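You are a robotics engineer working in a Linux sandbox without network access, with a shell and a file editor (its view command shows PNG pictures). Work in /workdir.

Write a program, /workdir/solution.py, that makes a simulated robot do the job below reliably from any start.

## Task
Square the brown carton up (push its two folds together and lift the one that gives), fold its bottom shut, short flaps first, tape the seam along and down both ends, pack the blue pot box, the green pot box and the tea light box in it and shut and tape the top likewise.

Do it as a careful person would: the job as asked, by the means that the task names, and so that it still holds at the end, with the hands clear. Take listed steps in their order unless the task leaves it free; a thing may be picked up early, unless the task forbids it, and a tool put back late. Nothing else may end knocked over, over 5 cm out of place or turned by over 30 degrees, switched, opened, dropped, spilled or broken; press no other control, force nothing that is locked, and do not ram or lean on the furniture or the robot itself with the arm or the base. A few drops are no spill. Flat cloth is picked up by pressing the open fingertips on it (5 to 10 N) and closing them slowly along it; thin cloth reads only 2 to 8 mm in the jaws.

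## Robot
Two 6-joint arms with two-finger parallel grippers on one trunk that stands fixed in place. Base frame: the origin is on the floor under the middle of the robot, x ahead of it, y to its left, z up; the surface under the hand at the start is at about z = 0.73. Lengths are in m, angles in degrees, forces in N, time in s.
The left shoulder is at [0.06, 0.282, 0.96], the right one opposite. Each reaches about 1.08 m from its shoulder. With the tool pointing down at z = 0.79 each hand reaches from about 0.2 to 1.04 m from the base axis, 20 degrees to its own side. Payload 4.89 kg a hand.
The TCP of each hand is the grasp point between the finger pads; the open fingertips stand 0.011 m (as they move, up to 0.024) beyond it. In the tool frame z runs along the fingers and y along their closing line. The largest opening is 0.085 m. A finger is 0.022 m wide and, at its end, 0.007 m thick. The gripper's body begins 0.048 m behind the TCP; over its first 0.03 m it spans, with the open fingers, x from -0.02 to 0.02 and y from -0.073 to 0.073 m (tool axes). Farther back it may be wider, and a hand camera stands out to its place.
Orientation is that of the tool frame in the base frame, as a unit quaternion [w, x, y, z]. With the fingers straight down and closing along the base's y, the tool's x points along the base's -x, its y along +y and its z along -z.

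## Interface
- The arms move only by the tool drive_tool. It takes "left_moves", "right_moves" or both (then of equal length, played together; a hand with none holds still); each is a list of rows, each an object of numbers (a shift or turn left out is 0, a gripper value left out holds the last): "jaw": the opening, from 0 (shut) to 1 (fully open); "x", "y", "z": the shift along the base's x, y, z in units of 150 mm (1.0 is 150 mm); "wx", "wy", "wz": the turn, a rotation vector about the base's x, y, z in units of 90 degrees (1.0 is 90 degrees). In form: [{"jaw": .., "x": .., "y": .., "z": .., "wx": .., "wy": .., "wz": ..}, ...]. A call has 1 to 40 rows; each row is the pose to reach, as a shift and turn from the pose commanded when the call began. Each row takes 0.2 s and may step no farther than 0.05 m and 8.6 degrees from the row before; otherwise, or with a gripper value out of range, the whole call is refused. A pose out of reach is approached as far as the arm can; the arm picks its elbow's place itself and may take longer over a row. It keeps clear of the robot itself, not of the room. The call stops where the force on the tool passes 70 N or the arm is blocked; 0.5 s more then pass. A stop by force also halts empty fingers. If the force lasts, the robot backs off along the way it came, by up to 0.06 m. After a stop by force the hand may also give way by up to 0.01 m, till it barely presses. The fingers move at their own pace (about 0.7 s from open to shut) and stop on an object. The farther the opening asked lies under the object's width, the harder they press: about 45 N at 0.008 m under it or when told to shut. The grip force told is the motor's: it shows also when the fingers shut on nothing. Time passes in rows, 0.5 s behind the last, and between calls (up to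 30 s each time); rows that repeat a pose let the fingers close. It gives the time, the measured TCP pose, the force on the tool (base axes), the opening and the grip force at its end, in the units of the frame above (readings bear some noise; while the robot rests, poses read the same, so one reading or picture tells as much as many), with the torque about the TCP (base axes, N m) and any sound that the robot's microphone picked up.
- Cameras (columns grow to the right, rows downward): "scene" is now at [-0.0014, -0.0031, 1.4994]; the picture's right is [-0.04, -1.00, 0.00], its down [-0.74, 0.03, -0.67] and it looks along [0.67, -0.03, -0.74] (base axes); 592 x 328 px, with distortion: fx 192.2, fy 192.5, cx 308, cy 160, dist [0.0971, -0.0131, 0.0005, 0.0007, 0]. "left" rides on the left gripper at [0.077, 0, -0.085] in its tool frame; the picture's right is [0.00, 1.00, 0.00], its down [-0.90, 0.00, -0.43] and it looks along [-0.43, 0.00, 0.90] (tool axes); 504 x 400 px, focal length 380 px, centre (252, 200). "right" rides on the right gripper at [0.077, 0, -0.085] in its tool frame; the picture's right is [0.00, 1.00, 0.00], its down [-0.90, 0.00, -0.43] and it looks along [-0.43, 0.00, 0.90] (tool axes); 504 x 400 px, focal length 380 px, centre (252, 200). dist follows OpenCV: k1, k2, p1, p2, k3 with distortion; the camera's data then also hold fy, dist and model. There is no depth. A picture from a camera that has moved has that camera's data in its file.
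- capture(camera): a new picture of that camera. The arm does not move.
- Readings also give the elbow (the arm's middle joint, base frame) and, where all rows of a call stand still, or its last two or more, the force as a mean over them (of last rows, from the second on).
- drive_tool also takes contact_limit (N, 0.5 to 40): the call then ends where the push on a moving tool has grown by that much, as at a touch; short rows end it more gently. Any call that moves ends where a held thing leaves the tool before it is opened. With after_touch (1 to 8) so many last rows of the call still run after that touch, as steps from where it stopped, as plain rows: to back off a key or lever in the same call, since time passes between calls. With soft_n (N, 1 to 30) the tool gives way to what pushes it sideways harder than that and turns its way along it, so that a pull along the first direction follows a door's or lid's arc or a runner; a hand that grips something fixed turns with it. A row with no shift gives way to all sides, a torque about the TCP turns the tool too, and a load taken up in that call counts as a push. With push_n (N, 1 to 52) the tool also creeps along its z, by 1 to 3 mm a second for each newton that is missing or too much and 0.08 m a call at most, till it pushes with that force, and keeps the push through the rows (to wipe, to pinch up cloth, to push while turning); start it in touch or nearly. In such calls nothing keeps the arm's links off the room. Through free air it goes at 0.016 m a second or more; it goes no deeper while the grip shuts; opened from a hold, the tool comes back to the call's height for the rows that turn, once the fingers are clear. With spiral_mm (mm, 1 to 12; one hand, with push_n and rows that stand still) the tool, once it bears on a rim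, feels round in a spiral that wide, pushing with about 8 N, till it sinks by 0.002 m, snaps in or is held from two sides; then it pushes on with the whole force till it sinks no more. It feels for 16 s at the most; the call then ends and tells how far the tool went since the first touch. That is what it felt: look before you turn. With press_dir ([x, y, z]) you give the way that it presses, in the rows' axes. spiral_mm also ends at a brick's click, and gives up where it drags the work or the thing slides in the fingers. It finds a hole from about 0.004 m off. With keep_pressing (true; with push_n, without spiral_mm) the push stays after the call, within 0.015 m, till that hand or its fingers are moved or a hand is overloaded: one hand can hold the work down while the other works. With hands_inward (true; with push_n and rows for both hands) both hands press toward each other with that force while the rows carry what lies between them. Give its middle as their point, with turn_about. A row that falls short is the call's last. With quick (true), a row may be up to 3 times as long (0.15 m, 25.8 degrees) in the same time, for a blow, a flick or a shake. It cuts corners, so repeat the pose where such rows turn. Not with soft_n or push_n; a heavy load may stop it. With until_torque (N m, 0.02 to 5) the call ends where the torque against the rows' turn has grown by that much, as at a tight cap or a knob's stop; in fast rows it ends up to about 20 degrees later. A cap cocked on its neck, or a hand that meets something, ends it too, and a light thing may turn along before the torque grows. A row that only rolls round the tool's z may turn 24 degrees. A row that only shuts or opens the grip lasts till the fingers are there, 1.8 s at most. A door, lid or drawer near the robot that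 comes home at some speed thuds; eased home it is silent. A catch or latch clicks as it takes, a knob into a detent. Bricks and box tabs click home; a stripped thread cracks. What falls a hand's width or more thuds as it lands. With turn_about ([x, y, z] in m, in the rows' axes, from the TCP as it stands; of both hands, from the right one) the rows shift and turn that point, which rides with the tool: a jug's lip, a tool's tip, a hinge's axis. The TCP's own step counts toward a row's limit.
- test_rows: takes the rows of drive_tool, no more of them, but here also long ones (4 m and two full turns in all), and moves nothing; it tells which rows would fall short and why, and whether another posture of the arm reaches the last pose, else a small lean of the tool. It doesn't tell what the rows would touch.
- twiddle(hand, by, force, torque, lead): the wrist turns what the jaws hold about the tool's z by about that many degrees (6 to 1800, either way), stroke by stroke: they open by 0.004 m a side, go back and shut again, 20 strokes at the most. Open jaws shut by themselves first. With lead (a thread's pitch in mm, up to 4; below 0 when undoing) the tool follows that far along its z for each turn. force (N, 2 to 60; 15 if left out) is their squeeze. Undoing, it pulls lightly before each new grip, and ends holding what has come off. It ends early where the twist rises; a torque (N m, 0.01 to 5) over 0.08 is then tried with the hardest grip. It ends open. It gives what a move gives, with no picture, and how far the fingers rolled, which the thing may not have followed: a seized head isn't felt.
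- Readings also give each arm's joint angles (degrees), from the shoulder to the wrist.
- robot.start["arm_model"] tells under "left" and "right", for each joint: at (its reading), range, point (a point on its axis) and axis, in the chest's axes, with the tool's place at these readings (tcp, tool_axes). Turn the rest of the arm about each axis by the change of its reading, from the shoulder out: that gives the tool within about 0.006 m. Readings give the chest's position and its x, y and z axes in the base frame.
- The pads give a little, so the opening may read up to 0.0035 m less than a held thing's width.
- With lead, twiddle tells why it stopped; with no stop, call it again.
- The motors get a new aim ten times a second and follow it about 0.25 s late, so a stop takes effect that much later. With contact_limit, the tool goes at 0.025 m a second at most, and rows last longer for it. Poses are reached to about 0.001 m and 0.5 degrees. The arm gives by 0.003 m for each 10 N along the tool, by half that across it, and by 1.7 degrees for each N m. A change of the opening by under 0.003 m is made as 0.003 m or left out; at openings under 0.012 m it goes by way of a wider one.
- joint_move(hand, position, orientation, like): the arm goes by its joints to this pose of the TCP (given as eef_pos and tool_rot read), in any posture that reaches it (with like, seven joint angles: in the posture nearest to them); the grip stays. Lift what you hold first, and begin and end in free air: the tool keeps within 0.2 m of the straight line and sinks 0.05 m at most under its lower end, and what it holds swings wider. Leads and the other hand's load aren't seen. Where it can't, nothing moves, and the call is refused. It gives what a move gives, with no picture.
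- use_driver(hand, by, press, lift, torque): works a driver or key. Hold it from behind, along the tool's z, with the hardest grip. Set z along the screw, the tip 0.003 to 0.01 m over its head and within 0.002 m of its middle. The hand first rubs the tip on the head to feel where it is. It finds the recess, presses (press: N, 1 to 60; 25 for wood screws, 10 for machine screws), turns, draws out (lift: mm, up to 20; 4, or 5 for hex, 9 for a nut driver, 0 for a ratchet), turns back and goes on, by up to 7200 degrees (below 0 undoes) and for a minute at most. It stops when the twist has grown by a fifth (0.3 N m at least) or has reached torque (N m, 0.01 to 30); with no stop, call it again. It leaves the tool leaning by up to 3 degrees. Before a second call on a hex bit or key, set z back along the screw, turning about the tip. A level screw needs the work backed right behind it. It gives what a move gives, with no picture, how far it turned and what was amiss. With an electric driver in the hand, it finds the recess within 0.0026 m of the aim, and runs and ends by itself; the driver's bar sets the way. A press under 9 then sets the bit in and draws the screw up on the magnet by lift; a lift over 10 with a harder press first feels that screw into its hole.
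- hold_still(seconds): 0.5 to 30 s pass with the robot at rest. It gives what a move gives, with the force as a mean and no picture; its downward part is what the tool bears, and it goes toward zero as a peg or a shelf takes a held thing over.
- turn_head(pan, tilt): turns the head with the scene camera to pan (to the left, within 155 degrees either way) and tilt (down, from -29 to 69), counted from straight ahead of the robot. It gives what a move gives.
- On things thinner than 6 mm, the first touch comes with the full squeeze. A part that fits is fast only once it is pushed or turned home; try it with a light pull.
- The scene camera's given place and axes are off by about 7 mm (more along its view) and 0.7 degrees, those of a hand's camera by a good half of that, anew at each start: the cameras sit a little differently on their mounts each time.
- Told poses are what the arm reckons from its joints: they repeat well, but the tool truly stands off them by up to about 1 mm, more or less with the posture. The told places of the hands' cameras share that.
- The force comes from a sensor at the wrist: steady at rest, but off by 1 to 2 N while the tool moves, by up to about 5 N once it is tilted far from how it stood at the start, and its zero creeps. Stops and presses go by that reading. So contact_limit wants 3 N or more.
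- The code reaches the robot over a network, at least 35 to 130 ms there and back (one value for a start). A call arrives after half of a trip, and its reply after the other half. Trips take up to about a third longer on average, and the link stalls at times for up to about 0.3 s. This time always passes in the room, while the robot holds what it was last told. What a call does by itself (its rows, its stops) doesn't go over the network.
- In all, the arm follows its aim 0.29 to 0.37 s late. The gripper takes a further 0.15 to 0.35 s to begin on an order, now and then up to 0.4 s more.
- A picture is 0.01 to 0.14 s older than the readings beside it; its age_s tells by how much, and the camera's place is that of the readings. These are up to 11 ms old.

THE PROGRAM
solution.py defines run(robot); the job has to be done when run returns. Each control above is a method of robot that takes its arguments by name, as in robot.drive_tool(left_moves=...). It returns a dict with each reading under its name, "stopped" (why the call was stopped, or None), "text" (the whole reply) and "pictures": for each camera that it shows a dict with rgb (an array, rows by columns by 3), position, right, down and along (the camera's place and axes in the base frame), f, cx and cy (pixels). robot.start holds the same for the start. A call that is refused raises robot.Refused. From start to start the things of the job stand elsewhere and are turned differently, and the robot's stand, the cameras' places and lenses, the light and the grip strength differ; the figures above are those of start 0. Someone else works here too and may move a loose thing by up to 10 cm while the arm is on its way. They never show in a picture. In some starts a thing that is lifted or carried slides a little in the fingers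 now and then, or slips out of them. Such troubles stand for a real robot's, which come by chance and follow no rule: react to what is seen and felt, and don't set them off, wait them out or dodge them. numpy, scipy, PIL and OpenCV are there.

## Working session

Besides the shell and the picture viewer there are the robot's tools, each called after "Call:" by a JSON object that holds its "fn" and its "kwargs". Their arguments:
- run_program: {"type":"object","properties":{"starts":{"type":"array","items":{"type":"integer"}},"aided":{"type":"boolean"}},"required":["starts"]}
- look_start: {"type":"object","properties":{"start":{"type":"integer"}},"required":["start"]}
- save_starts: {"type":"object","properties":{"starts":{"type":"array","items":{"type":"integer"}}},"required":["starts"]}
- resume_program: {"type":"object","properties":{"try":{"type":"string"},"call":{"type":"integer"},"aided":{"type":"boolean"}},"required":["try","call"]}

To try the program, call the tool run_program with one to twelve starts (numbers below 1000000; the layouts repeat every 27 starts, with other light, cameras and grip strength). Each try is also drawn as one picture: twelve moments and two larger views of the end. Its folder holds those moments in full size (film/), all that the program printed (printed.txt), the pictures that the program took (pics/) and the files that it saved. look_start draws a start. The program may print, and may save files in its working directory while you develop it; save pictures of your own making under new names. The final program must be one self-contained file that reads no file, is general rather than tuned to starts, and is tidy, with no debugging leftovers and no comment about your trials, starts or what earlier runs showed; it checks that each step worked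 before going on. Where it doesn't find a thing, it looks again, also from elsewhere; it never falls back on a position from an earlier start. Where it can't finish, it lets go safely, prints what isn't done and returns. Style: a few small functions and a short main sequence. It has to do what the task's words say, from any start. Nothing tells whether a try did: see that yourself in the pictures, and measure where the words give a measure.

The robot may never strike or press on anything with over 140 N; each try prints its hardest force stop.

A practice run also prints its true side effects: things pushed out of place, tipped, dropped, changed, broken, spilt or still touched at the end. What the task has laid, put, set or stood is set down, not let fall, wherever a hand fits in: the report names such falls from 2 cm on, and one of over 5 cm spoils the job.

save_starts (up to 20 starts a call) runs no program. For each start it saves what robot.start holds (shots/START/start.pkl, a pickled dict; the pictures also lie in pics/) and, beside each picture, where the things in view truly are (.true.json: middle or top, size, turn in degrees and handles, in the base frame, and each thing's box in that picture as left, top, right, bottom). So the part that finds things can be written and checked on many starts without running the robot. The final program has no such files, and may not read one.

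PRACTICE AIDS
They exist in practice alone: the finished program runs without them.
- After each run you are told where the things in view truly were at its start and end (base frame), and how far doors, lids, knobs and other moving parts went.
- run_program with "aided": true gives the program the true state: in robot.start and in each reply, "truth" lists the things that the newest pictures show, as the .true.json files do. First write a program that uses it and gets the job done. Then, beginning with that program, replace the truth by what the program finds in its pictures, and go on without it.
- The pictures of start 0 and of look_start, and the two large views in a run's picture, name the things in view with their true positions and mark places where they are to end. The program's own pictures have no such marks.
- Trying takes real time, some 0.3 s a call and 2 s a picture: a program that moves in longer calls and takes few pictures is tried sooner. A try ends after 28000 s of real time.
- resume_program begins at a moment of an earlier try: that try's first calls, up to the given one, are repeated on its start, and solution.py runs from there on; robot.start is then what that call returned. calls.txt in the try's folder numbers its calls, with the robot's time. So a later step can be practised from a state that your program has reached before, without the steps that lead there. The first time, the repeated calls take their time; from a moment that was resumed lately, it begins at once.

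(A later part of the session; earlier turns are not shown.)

View /workdir/tmp/m.png

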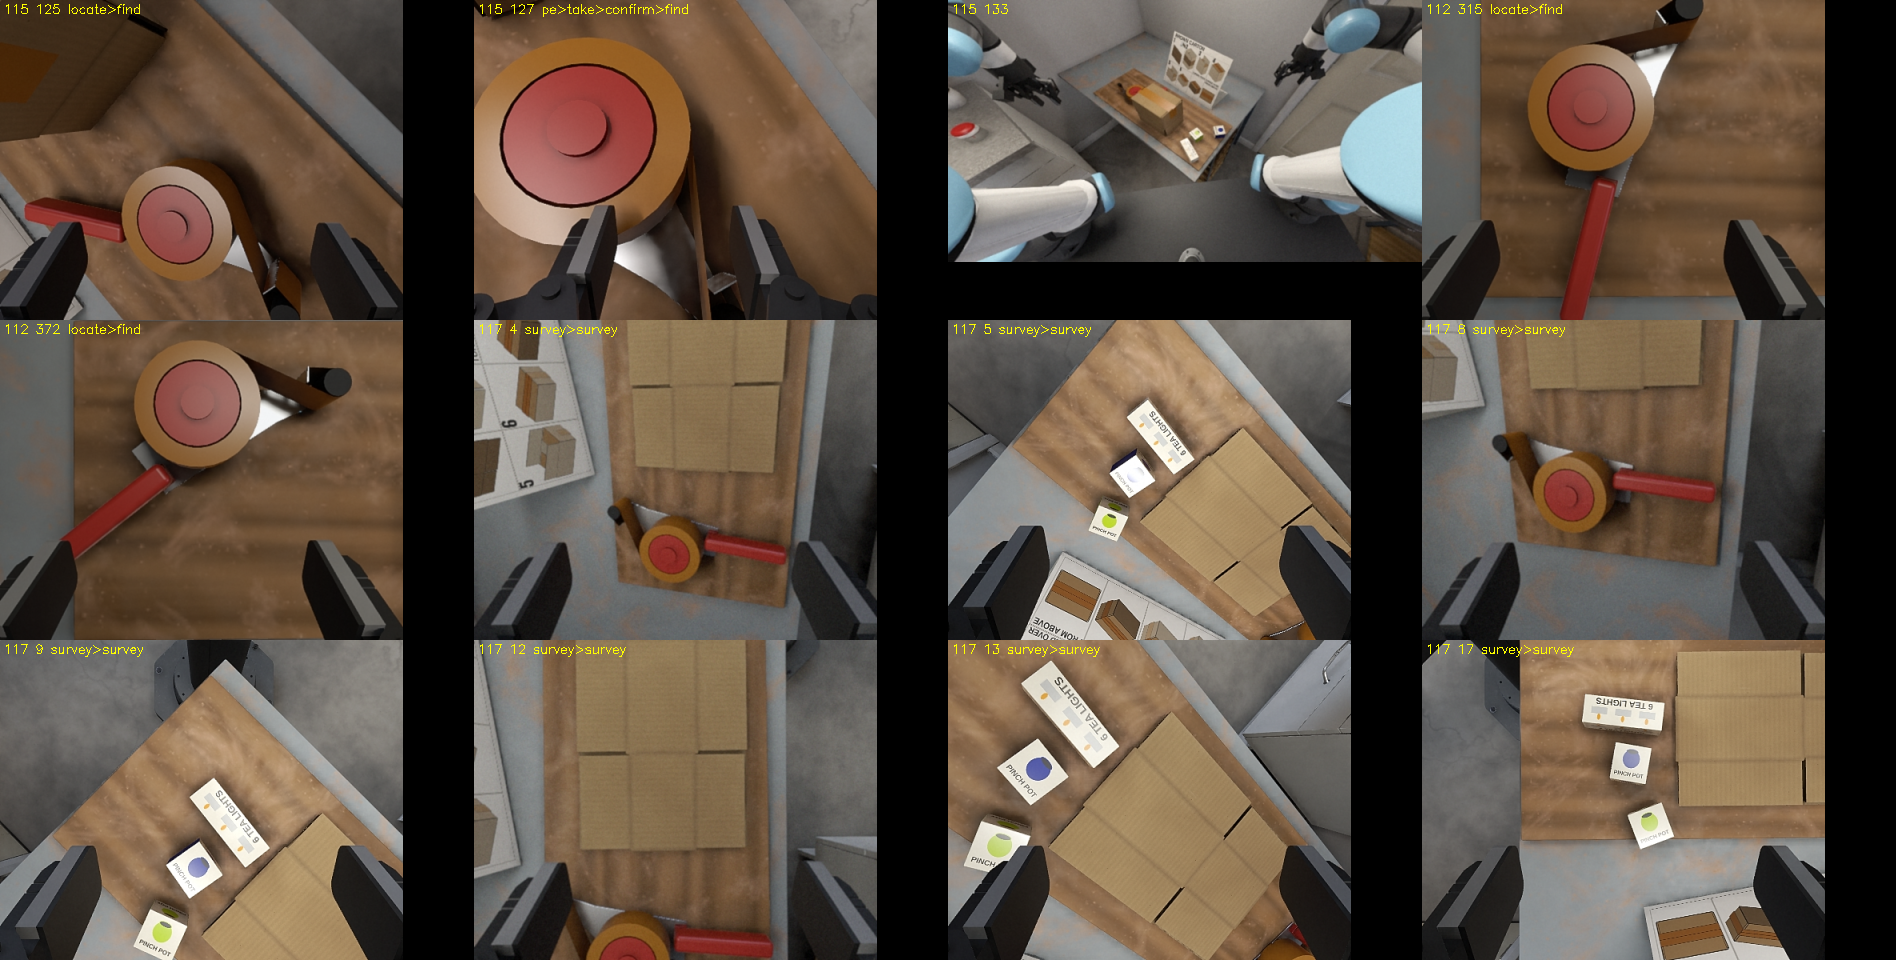

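```bash
cd /workdir; ls; wc -l src/*; cat src/a_core.py
```

```text
__pycache__
build.sh
core.py
dev.py
exp.py
geo.py
geo2.py
kin.py
lay.py
lib0.py
old
pics
plan.py
runs
shots
solution.py
src
start0
tmp
  239 src/a_core.py
  129 src/b_poses.py
  301 src/c_plan.py
  156 src/d1_match.py
  211 src/d2_eyes.py
   66 src/d_truth.py
  360 src/e_steps.py
  198 src/z_dev.py
 1660 total
import contextlib
import itertools
import re

import cv2
import numpy as np
from scipy.spatial.transform import Rotation

X, Y, Z = np.eye(3)
HANDS = ('left', 'right')
SIDE = {'left': 1, 'right': -1}
JOINT_RANGE = np.array([[-170, 170], [-38, 112], [2, 159], [-66, 273], [-170, 170], [-175, 175]])  # without folding onto itself
BOARD_TOP = 0.742
inv = np.linalg.inv
norm = np.linalg.norm


class Trouble(Exception):
    """A step did not work."""


class Astray(Trouble):
    """A thing is not where it should be: it was moved, or missed, or it slipped out of the fingers."""

    def __init__(self, name, near):
        super().__init__('the %s is not where it should be' % name)
        self.name, self.near = name, near


# ---------------------------------------------------------------- geometry

def unit(v):
    return np.asarray(v, float) / norm(v)


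def cross(a, b):
    return np.array([a[1] * b[2] - a[2] * b[1], a[2] * b[0] - a[0] * b[2], a[0] * b[1] - a[1] * b[0]])


def heading(deg):
    return np.array([np.cos(np.radians(deg)), np.sin(np.radians(deg)), 0.0])


def azimuth(v):
    return np.degrees(np.arctan2(v[1], v[0]))


def wrap(deg, period=360):
    return (deg + period / 2) % period - period / 2


def sind(deg):
    return np.sin(np.radians(deg))


def cosd(deg):
    return np.cos(np.radians(deg))


def pose(p=(0, 0, 0), R=np.eye(3)):
    T = np.eye(4)
    T[:3, :3], T[:3, 3] = R, p
    return T


def shift(x=0.0, y=0.0, z=0.0):
    return pose((x, y, z))


def turn(axis, deg):
    return pose(R=cv2.Rodrigues(unit(axis) * np.radians(deg))[0])


def pointing(z, x):
    """Orientation with its z along z and its x as near to x as can be."""
    z = unit(z)
    x = unit(x - z * (z @ x))
    return pose(R=np.array([x, cross(z, x), z]).T)


def apply(T, p):
    return np.asarray(p, float) @ T[:3, :3].T + T[:3, 3]


def rotvec(A, B):
    """The turn from A to B about base axes, in degrees."""
    return np.degrees(Rotation.from_matrix(B[:3, :3] @ A[:3, :3].T).as_rotvec())


def between(A, B, t):
    R = Rotation.from_rotvec(np.radians(rotvec(A, B)) * t).as_matrix() @ A[:3, :3]
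    return pose(A[:3, 3] * (1 - t) + B[:3, 3] * t, R)


def level(T, z):
    """The upright frame at height z under a thing that may lie askew."""
    return shift(*apply(T, 0.03 * Z)[:2], z) @ turn(Z, azimuth(T[:3, 0]))


def apart(A, B):
    return norm(A[:3, 3] - B[:3, 3])


# ---------------------------------------------------------------- arm model

def shoulder(hand):
    return np.array([0.06, 0.42 * SIDE[hand], 0.96])


def arm_points(hand, q):
    """Tool pose, the arm's joints from shoulder to wrist, and the elbow's axis at joint angles q."""
    s = SIDE[hand]
    out, side = heading(-s * q[0]), s * heading(90 - s * q[0])
    elbow = shoulder(hand) + 0.425 * (sind(q[1]) * out + cosd(q[1]) * Z)
    wrist1 = elbow + 0.392 * (sind(q[1] + q[2]) * out + cosd(q[1] + q[2]) * Z)
    pitch = q[1] + q[2] - q[3]
    axis = cosd(pitch) * out - sind(pitch) * Z
    wrist2 = wrist1 - 0.1333 * side
    wrist3 = wrist2 + 0.1 * axis
    z = -sind(q[4]) * (sind(pitch) * out + cosd(pitch) * Z) - cosd(q[4]) * side
    T = pose(wrist3 + 0.242 * z) @ pointing(z, -axis) @ turn(Z, -s * q[5])
    return T, (shoulder(hand), elbow, wrist1, wrist2, wrist3), side


def joints(hand, T):
    """Joint angles for a tool pose in the arm's usual posture; out of reach, the elbow comes out straight."""
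    s, z = SIDE[hand], T[:3, 2]
    d = T[:3, 3] - 0.242 * z - shoulder(hand)
    pan = azimuth(d) + s * np.degrees(np.arcsin(min(1, 0.1333 / norm(d[:2]))))
    out, left = heading(pan), heading(pan + 90)
    axis = unit(cross(z, left))
    far, high = (d - 0.1 * axis) @ out, (d - 0.1 * axis)[2]
    c = np.clip((far ** 2 + high ** 2 - 0.425 ** 2 - 0.392 ** 2) / (2 * 0.425 * 0.392), -1, 1)
    elbow = np.degrees(np.arccos(c))
    lift = np.degrees(np.arctan2(far, high) - np.arctan2(0.392 * sind(elbow), 0.425 + 0.392 * c))
    pitch = np.degrees(np.arctan2(-axis[2], axis @ out))
    swing = np.degrees(np.arctan2(z @ cross(left, axis), -s * z @ left))
    roll = -s * np.degrees(np.arctan2(T[:3, 0] @ cross(axis, z), -T[:3, 0] @ axis))
    return np.array([-s * pan, lift, elbow, wrap(lift + elbow - pitch - 103) + 103, swing, roll])


def angles(poses):
    return {h: joints(h, T) for h, T in poses.items()}


# ---------------------------------------------------------------- moving

class Arms:
    """Both arms. A dict of hand: tool pose (4 x 4, base frame) is one station; a path is a list of stations."""

    def __init__(self, robot):
        self.robot, self.last = robot, robot.start
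        self.aim = {h: self.measured(h) for h in HANDS}
        self.held = {}  # hand: name of what it holds, and the tool's pose in that thing's frame
        self.sounds = []

    def measured(self, hand):
        w, x, y, z = self.last[hand + '_tool_rot']
        return pose(self.last[hand + '_eef_pos'], Rotation.from_quat([x, y, z, w]).as_matrix())

    def force(self, hand):
        return np.array(self.last[hand + '_force'])

    def width(self, hand):
        return self.last[hand + '_grip_width']

    def _row(self, hand, T, opening):
        step = np.r_[(T[:3, 3] - self.aim[hand][:3, 3]) / 0.15, rotvec(self.aim[hand], T) / 90]
        row = dict(zip(('x', 'y', 'z', 'wx', 'wy', 'wz'), map(float, step)))
        return row if opening is None else dict(row, jaw=float(min(1, opening / 0.085)))

    def _spaced(self, path, step, deg):
        """The path, from the present aim on, cut into rows that are short enough."""
        rows, at = [], self.aim
        for to in path:
            n = max(max(apart(at[h], T) / step, norm(rotvec(at[h], T)) / deg) for h, T in to.items())
            n = max(1, int(np.ceil(n - 1e-6)))
            rows += [{h: between(at[h], T, (i + 1) / n) for h, T in to.items()} for i in range(n)]
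            at = to
        return rows

    def _drive(self, rows, opening, limit):
        moves = {h + '_moves': [self._row(h, row[h], opening) for row in rows] for h in rows[0]}
        self.last = self.robot.drive_tool(**moves, **({'contact_limit': limit} if limit else {}))
        self.sounds += re.findall(r'\b(rip|snap)\b', self.last['text'])
        stop = self.last['stopped'] or ''.join(re.findall('out of reach.*', self.last['text']))
        self.aim.update({h: self.measured(h) for h in HANDS} if stop else rows[-1])
        for hand in list(self.held):
            if self.last[hand + '_grip_force'] < 2 or self.width(hand) < 0.01:
                name, grip = self.held.pop(hand)
                raise Astray(name, level(self.measured(hand) @ inv(grip), BOARD_TOP))
        return stop

    def slide(self, path, opening=None, step=0.015, deg=7.5, limit=None):
        """Go through the stations on straight lines; tells why it stopped, if it did."""
        rows = self._spaced(path, step, deg)
        while rows:
            now = list(itertools.takewhile(lambda row: all(norm(rotvec(self.aim[h], row[h])) < 160 for h in row), rows[:40]))
            stop, done = self._drive(now, opening, limit), len(now)
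            if stop:
                harmless = re.search(r'row (\d+)( .*left the tool|: .*short by 0.00\d m and [0-4]\.)', stop)
                if not harmless:
                    return stop
                done = int(harmless.group(1)) - ('left the tool' in stop)
            rows = self._spaced(rows[done:], 0.049, 8.5)
        return None

    def glide(self, path, *args, **options):
        stop = self.slide(path, *args, **options)
        if stop:
            raise Trouble(stop)

    def swing(self, stations, opening):
        """Go by the joints from the first set of joint angles through the others."""
        path, ts = [], np.linspace(0, 1, 41)
        for a, b in zip(stations, stations[1:]):
            def at(t):
                return {h: arm_points(h, a[h] + (b[h] - a[h]) * t)[0] for h in b}
            fine = [at(t) for t in ts]
            rows = np.cumsum([0] + [max(max(apart(p[h], q[h]) / 0.035, norm(rotvec(p[h], q[h])) / 8) for h in b) + 1e-6
                                    for p, q in zip(fine, fine[1:])])
            path += [at(t) for t in np.interp(np.linspace(0, rows[-1], int(rows[-1]) + 2)[1:], rows, ts)]
        return self.slide(path, opening, step=0.049, deg=8.5)

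    def set_fingers(self, hand, opening):
        self.glide([{hand: self.aim[hand]}] * 6, opening)

    def feel(self, station, values, along, newtons):
        """Step through station(value) until the hands are pushed back, each along its direction, that much harder.

        It gives the value for just that push."""
        self.glide([station(values[0])] * 3)
        free, push = {h: self.force(h) for h in along}, 0.0
        for before, value in zip(values, values[1:]):
            self.glide([station(value)] * 3)
            less, push = push, np.mean([(self.force(h) - free[h]) @ way for h, way in along.items()])
            if push > newtons:
                return np.interp(newtons, [less, push], [before, value])
        raise Trouble('nothing was felt where something should be')
```

```bash
cd /workdir; cat src/b_poses.py; cat src/c_plan.py
```

```text
# ---------------------------------------------------------------- the things, and where the hands go on them
# A carton frame has its origin in the middle of the upper face, x along the seam towards the left hand's end, z up.

LENGTH, WIDTH, WALL, FLAP, CARD = 0.2, 0.14, 0.101, 0.07, 0.0035
UPRIGHT, UPENDED = 0.1072, 0.1755  # height of the upper face, with the lower flaps shut and open
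FLOOR = 0.004                      # height of the floor inside, between the short flaps
FOLD_STOP = 135                    # how far the folds of the flat carton open
BOXES = {'blue pot box': (0.054, 0.054, 0.042), 'green pot box': (0.054, 0.054, 0.042),
         'tea light box': (0.12, 0.042, 0.036)}
CAMERA = pose((0.077, 0, -0.085)) @ pointing((-0.43, 0, 0.9), X)
GUN_AXIS = 0.029                   # the gun's frame lies on the board, x from handle to roller
GUN, ROLLER = 'tape gun', np.array([0.139, -0.049, 0.032])
DOWN_THE_END = 0.045               # the tape goes about half way down the end walls


def raised(poses, z):
    return {h: shift(z=z) @ T for h, T in poses.items()}


class Opening:
    """The hands on the two folds of the carton: gives is 1 if the left fold gives, -1 if the right one does."""

    def __init__(self, gives, tilt):
        self.gives, self.tilt = gives, tilt
        self.lower = dict.fromkeys(HANDS, 0.0)  # how much lower each hand goes to just touch the board

    def lying(self, flat, angle, up=0.0):
        """Frame on the diagonal of the carton, which is opened by angle and rests on its lower crease."""
        lifted = np.interp(angle, [0, 15, 50, 180], [0, 0, 25, 90])
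        return (flat @ shift(-0.03 * self.gives, 0, 0.0065 + up) @ turn(Y, self.gives * (lifted - angle / 2))
                @ shift(0.03 * self.gives * cosd(angle / 2), 0, 0.17 * sind(angle / 2)))

    def standing(self, spot, up=0.0):
        """Frame on the diagonal of the carton, which stands on its top flaps."""
        return spot @ turn(Z, 48 * self.gives) @ shift(z=FLAP + WALL / 2 + up) @ turn(X, 90)

    def hands(self, diagonal, angle, squeeze=0.0):
        half = 0.17 * cosd(angle / 2) + CARD * sind(angle / 2) - squeeze
        high = 0.03 * self.gives * sind(angle / 2)
        deep, lean = np.interp(angle, [110, 128], [0, 0.008]), np.interp(angle, [20, 60], [0, 12])
        return {h: diagonal @ shift(s * half, 0, s * high - deep - self.lower[h]) @ turn(Y, s * lean) @ turn(X, -self.tilt)
                @ pointing(-Z, s * X) @ shift(x=0.011, z=-0.024) for h, s in SIDE.items()}


def hinge(carton, hand, long):
    """Frame on the hinge of that hand's flap, x outward."""
    if long:
        return carton @ turn(Z, 90 * SIDE[hand]) @ shift(WIDTH / 2, 0, -CARD)
    return carton @ turn(Z, 90 - 90 * SIDE[hand]) @ shift(LENGTH / 2, 0, -0.0077)


def on_flap(at, angle, lean, radius, gap=0.0, inner=False, spread=False, yaw=0, camera=1):
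    """Fingertips on a flap that is folded inward by angle."""
    R = turn(Z, yaw) @ turn(Y, lean) @ pointing(-Z, camera * X)
    normal = np.array([cosd(angle), 0, sind(angle)]) * (-1 if inner else 1)
    off = (0 if inner else CARD) + gap + abs(normal @ R[:3, :2]) @ [0.011, 0.0495 if spread else 0.007]
    tip = radius * np.array([-sind(angle), 0, cosd(angle)]) + normal * off
    return at @ pose(tip) @ R @ shift(z=-0.011 if spread else -0.024)


def on_short_flaps(carton, angle, gap=0.0):
    lean = np.interp(angle, [100, 150], [20, 0])
    return {h: on_flap(hinge(carton, h, False), angle, lean, 0.045, gap) for h in HANDS}


def in_long_flaps(carton, angle, gap=0.0):
    return {h: on_flap(hinge(carton, h, True), angle, 20, 0.042, gap, inner=True) for h in HANDS}


def on_long_flaps(carton, angle, out=0.0, down=0.0):
    """The hands push against each other, beside the middle, which leaves room for the right hand to hold the seam."""
    radius, lean = np.interp(angle, [-50, -25, 10], [0.05, 0.048, 0.044]), np.interp(angle, [10, 80], [20, 40])
    gap = max(0, 0.025 * sind(-angle - 20)) - down
    return {h: on_flap(hinge(carton @ shift(-0.03), h, True) @ shift(x=out), angle, lean, radius, gap) for h in HANDS}


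def only(hand, station):
    return {hand: station[hand]}


def on_second_flap(carton, angle, yaw, gap=0.0, radius=None, along=0.05):
    radius = radius or np.interp(angle, [0, 60], [0.04, 0.045])
    at = hinge(carton, 'right', True) @ shift(y=along)
    return {'right': on_flap(at, angle, np.interp(angle, [60, 90], [40, 46]), radius, gap, spread=True, yaw=-yaw, camera=-1)}


def on_seam(carton, along, yaw, gap=0.0):
    """The open right hand, one finger on each long flap."""
    return on_second_flap(carton, 90, yaw, gap, 0.077, along)


def on_ends(axis, tilt, squeeze=0.0):
    """Half-open fingertips on the two end walls."""
    return {h: axis @ turn(X, tilt) @ shift(x=s * (LENGTH / 2 + CARD - squeeze)) @ turn(Y, s * 25)
            @ pointing(-Z, s * X) @ shift(x=0.011, z=-0.02) for h, s in SIDE.items()}


def box_grip(name):
    """The tool in a box's frame: from above, across its width, the camera towards its x."""
    length, width, height = BOXES[name]
    return shift(-min(0.012, (length - width) / 2), 0, height + 0.004) @ pointing(-Z, X)


def box_turns(name):
    return [turn(Z, yaw) for yaw in range(0, 360, 90 if BOXES[name][0] == BOXES[name][1] else 180)]


def box_slots(carton, name):
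    """Frames for a box in the carton. They are stacked across its middle, where the short flaps swing past."""
    floor = carton @ shift(z=FLOOR - UPRIGHT)
    if name == 'tea light box':
        return [floor @ shift(z=BOXES['blue pot box'][2]) @ turn(Z, yaw) for yaw in (90, -90)]
    side = 1 if name == 'blue pot box' else -1
    return [floor @ shift(y=-0.032 * side) @ turn(Z, 90 * side)]


# The gun is held by its handle, with the hand leaning back so far that the handle nearly lies on the palm.
GRIPS = {GUN: shift(-0.065, -0.018, GUN_AXIS + 0.003) @ turn(Y, -43) @ pointing(-Z, X), **{name: box_grip(name) for name in BOXES}}


def rolling(carton, along, up, pitch, grip=GRIPS[GUN]):
    """The left hand, with the gun's roller at that place and its handle pitched up from behind."""
    return {'left': carton @ shift(along, 0, up) @ turn(Y, pitch) @ turn(X, -90) @ pose(-ROLLER) @ grip}


def viewing(point, along, distance, up):
    return pose(point - unit(along) * distance) @ pointing(along, up) @ inv(CAMERA)


# ---------------------------------------------------------------- room to move

GUN_BALLS = np.array([[-0.14, -0.018, 0.018], [-0.1, -0.018, 0.018], [0.032, 0.01, 0.058], [0.09, -0.03, 0.032], [0.132, -0.043, 0.028]])
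GUN_PARTS = [(-0.09, -0.018, (0.13, 0.024, 0.046)), (0.034, 0.01, (0.11, 0.11, 0.058)), (0.09, -0.035, (0.128, 0.056, 0.058))]
BOARD, FLAT, LEAFLET, LEAFLET_LEAN = (0.84, 0.33), (0.34, 0.241), (0.42, 0.297), 26.8
WORK_AREA, SPREAD = (0.3, 0.25), (0.21, 0.26)
ENOUGH, HEADROOM = 0.025, 1.27
CHANCE = np.random.default_rng(0)


class Bench:
    """Where the things are. The board's x points to the left hand's end."""

    def __init__(self, board, leaflet):
        self.board, self.leaflet = board, leaflet
        self.carton = self.shape = None  # the carton's frame, and its name in the state that it is in
        self.lying = {}                  # name: frame, of the gun and the boxes unless they are in a hand
        self.loads = {}                  # busy hand: what it carries, as balls in its tool frame

    def note(self, name, frame):
        if 'carton' in name:
            self.shape, self.carton = name, frame
        else:
            self.lying[name] = frame
        return frame

    def parts(self, name):
        """Frames and sizes of the blocks that make up a thing."""
        if name == GUN:
            return [(self.lying[GUN] @ shift(x, y), size) for x, y, size in GUN_PARTS]
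        if name in BOXES:
            return [(self.lying[name], BOXES[name])]
        height = self.carton[2, 3] - BOARD_TOP + (FLAP if name.startswith(('open', 'half-shut')) else 0)
        footprint = FLAT if 'flat' in name else SPREAD if 'spread' in name else (LENGTH + 0.01, WIDTH + 0.02)
        return [(level(self.carton, BOARD_TOP), (*footprint, max(height, 0.012)))]

    def from_gun(self, areas):
        return min(gap_between(*part, *area) for part in self.parts(GUN) for area in areas)

    def loose(self, but=None):
        return [part for name in self.lying if name != but for part in self.parts(name)]

    def blocks(self, everything):
        """Things to keep clear of, each as the inverse of its frame and its half size."""
        things = [(self.board @ shift(z=-1.005), (3, 3, 1)), (self.leaflet @ turn(X, LEAFLET_LEAN) @ shift(0, -0.045, -0.15), (0.42, 0.09, 0.3))]
        if everything:
            things += self.loose() + (self.parts(self.shape) if self.shape else [])
        return [(inv(T @ shift(z=size[2] / 2)), np.array(size) / 2) for T, size in things]


def load_balls(name):
    """A thing in the hand, as balls in the tool frame."""
    if name == GUN:
        return np.array([[*apply(inv(GRIPS[GUN]), (x, y, GUN_AXIS)), radius] for x, y, radius in GUN_BALLS])
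    length, width, height = BOXES[name]
    return np.array([[*apply(inv(GRIPS[name]), (x * (length - width), 0, height / 2)), 0.036] for x in (-0.5, 0, 0.5)])


def arm_balls(hand, q, load, fingers):
    """The arm as balls (x, y, z, radius), from the shoulder out; the first 18 end at the wrist, the first 30 at the hand."""
    T, (base, elbow, wrist1, wrist2, wrist3), side = arm_points(hand, q)
    rods = [(base - 0.15 * side, elbow - 0.15 * side, 0.06), (elbow - 0.17 * side, elbow, 0.093), (elbow, wrist1, 0.055),
            (wrist1 + 0.02 * side, wrist2, 0.042), (1.25 * wrist2 - 0.25 * wrist3, wrist3, 0.042)]
    tool = [((0, 0, -0.267), (0, 0, -0.11), 0.042), ((0, -0.045, -0.066), (0, 0.045, -0.066), 0.02),
            ((0, 0, -0.09), (0.07, 0, -0.09), 0.027)]
    if fingers:
        tool += [((0, s * 0.05, -0.04), (0, s * 0.038, 0.008), 0.013) for s in (-1, 1)]
    ends = np.array([(*a, r, *b, r) for a, b, r in rods] + [(*apply(T, a), r, *apply(T, b), r) for a, b, r in tool])
    t = np.linspace(0, 1, 6)[:, None, None]
    balls = (ends[:, :4] * (1 - t) + ends[:, 4:] * t).transpose(1, 0, 2).reshape(-1, 4)
    return balls if load is None else np.vstack([balls, np.c_[apply(T, load[:, :3]), load[:, 3]]])


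def from_trunk(x, y, z, radius):
    """The trunk is a beam with a shoulder at each end; over its middle there is more room."""
    return (np.maximum(x - np.where((z > 1) & (abs(y) < 0.2), 0, 0.07), abs(y) - 0.52) - radius).min()


def margins(qs, blocks, loads, fingers=False, resting=()):
    """Distances of the arms to the ends of their reach, to the trunk, to the headroom, to the blocks and to each other."""
    found, arms = [], list(resting)
    for hand, q in qs.items():
        balls = arm_balls(hand, q, loads.get(hand), fingers)
        arms.append(balls)
        found += [0.817 * (1 - cosd(q[2] / 2)) - 0.004, 0.006 * (q[:, None] - JOINT_RANGE).dot([[1, 0], [0, -1]]).min(),
                  0.004 * (82 - abs(abs(q[4]) - 90)), from_trunk(*balls[18:].T), HEADROOM - balls[-6:, 2].max()]
        found += [(norm(np.maximum(abs(apply(T, balls[:, :3])) - half, 0), axis=1) - balls[:, 3]).min() for T, half in blocks]
    for a, b in itertools.combinations(arms, 2):
        gaps = norm(a[:, None, :3] - b[:, :3], axis=2) - a[:, None, 3] - b[:, 3]
        found += [part.min() for part in (gaps[:30], gaps[30:], gaps[:, :30], gaps[:, 30:])]
    return np.array(found)


def least_room(bench, stations, loads={}, needed=0.0):
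    """The room at the tightest of the stations; it gives up as soon as that is under what is needed."""
    blocks, least = bench.blocks(False), ENOUGH
    for station in stations:
        least = min(least, *margins(angles(station), blocks, loads, fingers=bool(loads)))
        if least <= needed:
            break
    return least


def route(bench, start, goal):
    """Joint angles to go through: directly, or over the things, or by a detour that is searched at random."""
    blocks = bench.blocks(True)
    resting = [arm_balls(h, q, bench.loads.get(h), True) for h, q in start.items() if h not in goal]
    first, last = (np.array([qs[h] for h in goal]) for qs in (start, goal))

    def room_at(q):
        return margins(dict(zip(goal, q)), blocks, bench.loads, True, resting)

    def clear(*way):
        between_them = [a + (b - a) * t for a, b in zip(way, way[1:]) for t in np.linspace(0, 1, int(abs(a - b).max() / 2.5) + 3)[1:]]
        return all((room_at(q) > needed).all() for q in CHANCE.permutation(between_them))

    def lifted(q, z):
        return np.array([joints(h, shift(z=z) @ arm_points(h, one)[0]) for h, one in zip(goal, q)])

    def shortened(way):
        skip = next((i for i in range(len(way) - 1, 1, -1) if clear(way[0], way[i])), 1)
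        return way if len(way) < 3 else way[:1] + shortened(way[skip:])

    def taut(way):
        for i in list(range(1, len(way) - 1)) * 12:
            q = way[i] + ((way[i - 1] + way[i + 1]) / 2 - way[i]) * CHANCE.random(first.shape) ** 2
            way[i] = q if clear(way[i - 1], q, way[i + 1]) else way[i]
        return way

    most = np.minimum(room_at(first), room_at(last)) - 0.003
    wanted = np.r_[np.full(len(most) - 4, ENOUGH), np.full(4, 0.04)]
    needed, trees = np.minimum(most, wanted), ([[first]], [[last]])
    for z in (0, 0.05, 0.1, 0.16):
        way = [first, lifted(first, z), lifted(last, z), last]
        if clear(*way):
            return [dict(zip(goal, q)) for q in shortened(way)]
    for attempt in range(4000):
        needed = np.minimum(most, wanted * (1 - attempt / 6000))
        q = first + (last - first) * CHANCE.random() + CHANCE.normal(0, min(30, attempt / 4), first.shape)
        grown, other = trees[attempt % 2], trees[1 - attempt % 2]
        way = min(grown, key=lambda way: norm(way[-1] - q))
        q = way[-1] + (q - way[-1]) * min(1, 15 / (abs(q - way[-1]).max() + 1e-9))
        if clear(way[-1], q):
            grown.append(way + [q])
            rest = min(other, key=lambda way: norm(way[-1] - q))
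            if clear(q, rest[-1]):
                way = way + [q] + rest[::-1]
                return [dict(zip(goal, q)) for q in taut(shortened(way[::-1] if attempt % 2 else way))]
    raise Trouble('there is no free way for the arm')


def gap_between(A, size_a, B, size_b):
    """Distance of two rectangles on the board; below 0 where they overlap."""
    axes = np.vstack([A[:2, :2].T, B[:2, :2].T])
    reach = abs(axes @ A[:2, :2]) @ np.array(size_a[:2]) / 2 + abs(axes @ B[:2, :2]) @ np.array(size_b[:2]) / 2
    return (abs(axes @ (A[:2, 3] - B[:2, 3])) - reach).max()


def overhang(bench, T, size):
    on_board = inv(bench.board) @ T
    return max(0, *(abs(on_board[:2, 3]) + abs(on_board[:2, :2]) @ np.array(size[:2]) / 2 - np.array(BOARD) / 2))


# ---------------------------------------------------------------- choosing places and postures

def best(options, score):
    """The option with the highest score, and that score; of equals, the first."""
    scores = [score(option) for option in options]
    return options[int(np.argmax(scores))], max(scores)


def holding_yaw(bench, carton):
    """How the right hand is best turned while it holds the flaps for the tape."""
    def score(yaw):
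        first, second = on_seam(carton, 0.05, yaw), on_seam(carton, -0.045, yaw)
        taping = [{**rolling(carton, *place), **first} for place in ((-0.135, -DOWN_THE_END, 70), (-0.115, 0.019, 70), (-0.07, 0.009, 70))]
        taping += [{**rolling(carton, *place), **second} for place in ((0.124, -DOWN_THE_END, 145), (0.085, 0.011, 120), (0.16, 0.03, 130))]
        shut = on_long_flaps(carton, 90)
        folding = [{**shut, **on_second_flap(carton, -20, yaw, 0.035)}, raised(first, 0.05), {**shut, **first}]
        least = least_room(bench, taping, {'left': load_balls(GUN)})
        return least if least <= 0 else min(least, least_room(bench, folding))
    return best([25, 18, 32], score)


def tipping_tilt(bench, spot):
    """The hands' tilt from which the carton is best tipped by a quarter turn."""
    def score(tilt):
        return least_room(bench, (on_ends(spot @ shift(z=z), tilt + more, squeeze)
                                  for more in (0, 90, 10, 20, 30, 45) for z, squeeze in ((0.0735, -0.04), (0.125, 0))))
    return best([-45, -55, -35, -65], score)


def spot_room(bench, spot, opening, needed):
    """The room for the whole job with the carton standing there."""
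    low, high = spot @ shift(z=UPRIGHT), spot @ shift(z=UPENDED)
    stations = [in_long_flaps(low, -100), on_long_flaps(low, -50, 0.035), raised(in_long_flaps(low, 0, 0.016), 0.05),
                opening.hands(opening.standing(spot, 0.14), FOLD_STOP), opening.hands(opening.standing(spot), 50, -0.01)]
    for carton in (high, low):
        stations += [on_long_flaps(carton, 0, 0.035), on_long_flaps(carton, 90), on_short_flaps(carton, 120), on_short_flaps(carton, 150),
                     raised(on_short_flaps(carton, 0, 0.025), 0.05)]
    least = least_room(bench, stations, needed=needed)
    for choose, frame in ((holding_yaw, high), (holding_yaw, low), (tipping_tilt, spot)):
        if least > needed:
            least = min(least, choose(bench, frame)[1])
    return least


def opening_area(flat):
    """The flat carton, and the room for the leaning hands at its folds."""
    return [(flat, FLAT), (flat @ shift(y=0.04), (FLAT[0] + 0.11, 0.13))]


def hand_gap(name, box, carton):
    """Distance of the hand and its camera from the spread carton while it takes a box."""
    hand = box @ GRIPS[name]
    return min(gap_between(hand, (0.05, 0.145), carton, SPREAD), gap_between(hand @ shift(0.03), (0.15, 0.085), carton, SPREAD))


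def box_gap(name, box, areas, spot):
    """How far a box keeps out of the areas, and of the way of the work at that spot."""
    gaps = [gap_between(box, BOXES[name], *area) for area in [*areas, (spot, WORK_AREA)]]
    return min(*gaps, max(hand_gap(name, box @ turned, spot) for turned in box_turns(name)) - 0.005)


def in_the_way(bench, areas, spot):
    return [name for name in BOXES if box_gap(name, bench.lying[name], areas, spot) < 0]


def choose_spot(bench, opening):
    """Where on the board to work: with room for the arms, and with few boxes to set aside."""
    def cost(spot):
        return 0.002 * len(in_the_way(bench, [], spot)) + 0.2 * overhang(bench, spot, (LENGTH + 0.02, WIDTH + 0.02))
    spots = [bench.board @ shift(x, y) @ turn(Z, yaw) for yaw in (0, -8, 8, -16, -26, -32, -38, -45)
             for y in (0.04, 0.02, 0.06, 0, 0.08, -0.03, -0.055, -0.075) for x in np.arange(0.06, -0.34, -0.022)]
    chosen, top = None, -0.02
    for price, spot in sorted(zip(map(cost, spots), spots), key=lambda pair: pair[0]):
        needed = max(0, top + price)
        if needed < ENOUGH - 0.001 and bench.from_gun([(spot, WORK_AREA)]) > 0.01:
            room = spot_room(bench, spot, opening, needed)
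            if room > needed:
                chosen, top = spot, room - price
    if chosen is None:
        raise Trouble('no place on the board is within reach of both hands')
    return chosen


def choose_opening(bench, flat, gives):
    """The nearest place at which the flat carton can be opened, and how."""
    def score(option):
        place, opening = option
        stations = [opening.hands(opening.lying(place, angle, up), angle, squeeze)
                    for angle, up, squeeze in ((0, 0, -0.015), (0, 0.07, -0.015), (FOLD_STOP, 0.06, 0))]
        cost = 0.1 * apart(place, flat) + 0.01 * (apart(place, flat) > 0) + 0.0003 * (30 - opening.tilt)
        return min(least_room(bench, stations), ENOUGH + bench.from_gun(opening_area(place)[1:])) - cost
    steps = (0, -0.03, 0.03, -0.06, 0.06, -0.1, 0.1)
    return best([(pose(bench.board[:3, :3] @ [x, y, 0]) @ flat, Opening(gives, tilt))
                 for x in steps for y in steps for tilt in (30, 20)], score)[0]


def choose_grip(bench, name, places):
    """Hand, frame of the box to take it by, and place to bring it to, with most room for fingers and arm."""
    grip, here = GRIPS[name], bench.lying[name]

    def score(option):
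        hand, box, place = option
        beside = [gap_between(box @ grip, (0.022, BOXES[name][1] + 0.036), *thing) for thing in bench.loose(but=name)]
        least = least_room(bench, [{hand: shift(z=z) @ T @ grip} for T, z in ((box, 0), (box, 0.1), (place, 0), (place, 0.18))])
        if 'spread' in bench.shape:
            least = min(least, 0.005 + hand_gap(name, box, bench.carton))
        return min([least] + [0.012 + gap for gap in beside]) - 0.001 * norm(shoulder(hand) - box[:3, 3])
    return best([(hand, here @ turned, place) for hand in HANDS for turned in box_turns(name) for place in places], score)[0]


def choose_view(bench, hands, point, distance, skip=0, among=HANDS):
    """A pose from which a hand's camera looks down on the point, near to how the arm stands."""
    def cost(station):
        (hand, q), = angles(station).items()
        return abs(q - hands[hand]).max() / 100 + 2 * (1 + (station[hand] @ CAMERA)[2, 2]) - 200 * min(
            ENOUGH, *margins({hand: q}, blocks, {}, True, [arms[h] for h in hands if h != hand]))
    blocks, arms = bench.blocks(True), {h: arm_balls(h, q, bench.loads.get(h), True) for h, q in hands.items()}
    views = [{hand: viewing(point, slant * heading(a) - Z, distance, heading(b))} for hand in among if hand not in bench.loads
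             for slant, a in [(0, 0)] + [(0.4, a) for a in range(0, 360, 60)] for b in range(0, 360, 45)]
    return sorted(views, key=cost)[skip]


def free_places(bench, name, areas, spot):
    """Places on the board or on the table behind it where a box is in nobody's way, the best first."""
    size, here = BOXES[name], bench.lying[name]
    others = areas + bench.loose(but=name) + [(bench.leaflet @ shift(y=-0.03), (0.42, 0.193))]
    places = [bench.board @ shift(x, y) @ turn(Z, yaw) for x in np.arange(-0.39, 0.4, 0.02)
              for y in np.linspace(-0.135, 0.135, 13) for yaw in (0, 90)]
    places = [T for T in places if overhang(bench, T, size) < 0.001]
    places += [bench.board @ shift(x, -0.205, -0.012) for x in np.arange(-0.35, 0.36, 0.02)]
    places = [T for T in places if norm(T[:2, 3]) < 0.88]
    gaps = [min(0.035, box_gap(name, T, others, spot)) for T in places]
    ranked = sorted(zip(places, gaps), key=lambda pair: apart(pair[0], here) - 20 * pair[1])
    if ranked[0][1] < 0:
        raise Trouble('there is no room to set the %s aside' % name)
    return [T @ turned for T, gap in ranked[:6] if gap > ranked[0][1] - 0.01 for turned in box_turns(name)]
```

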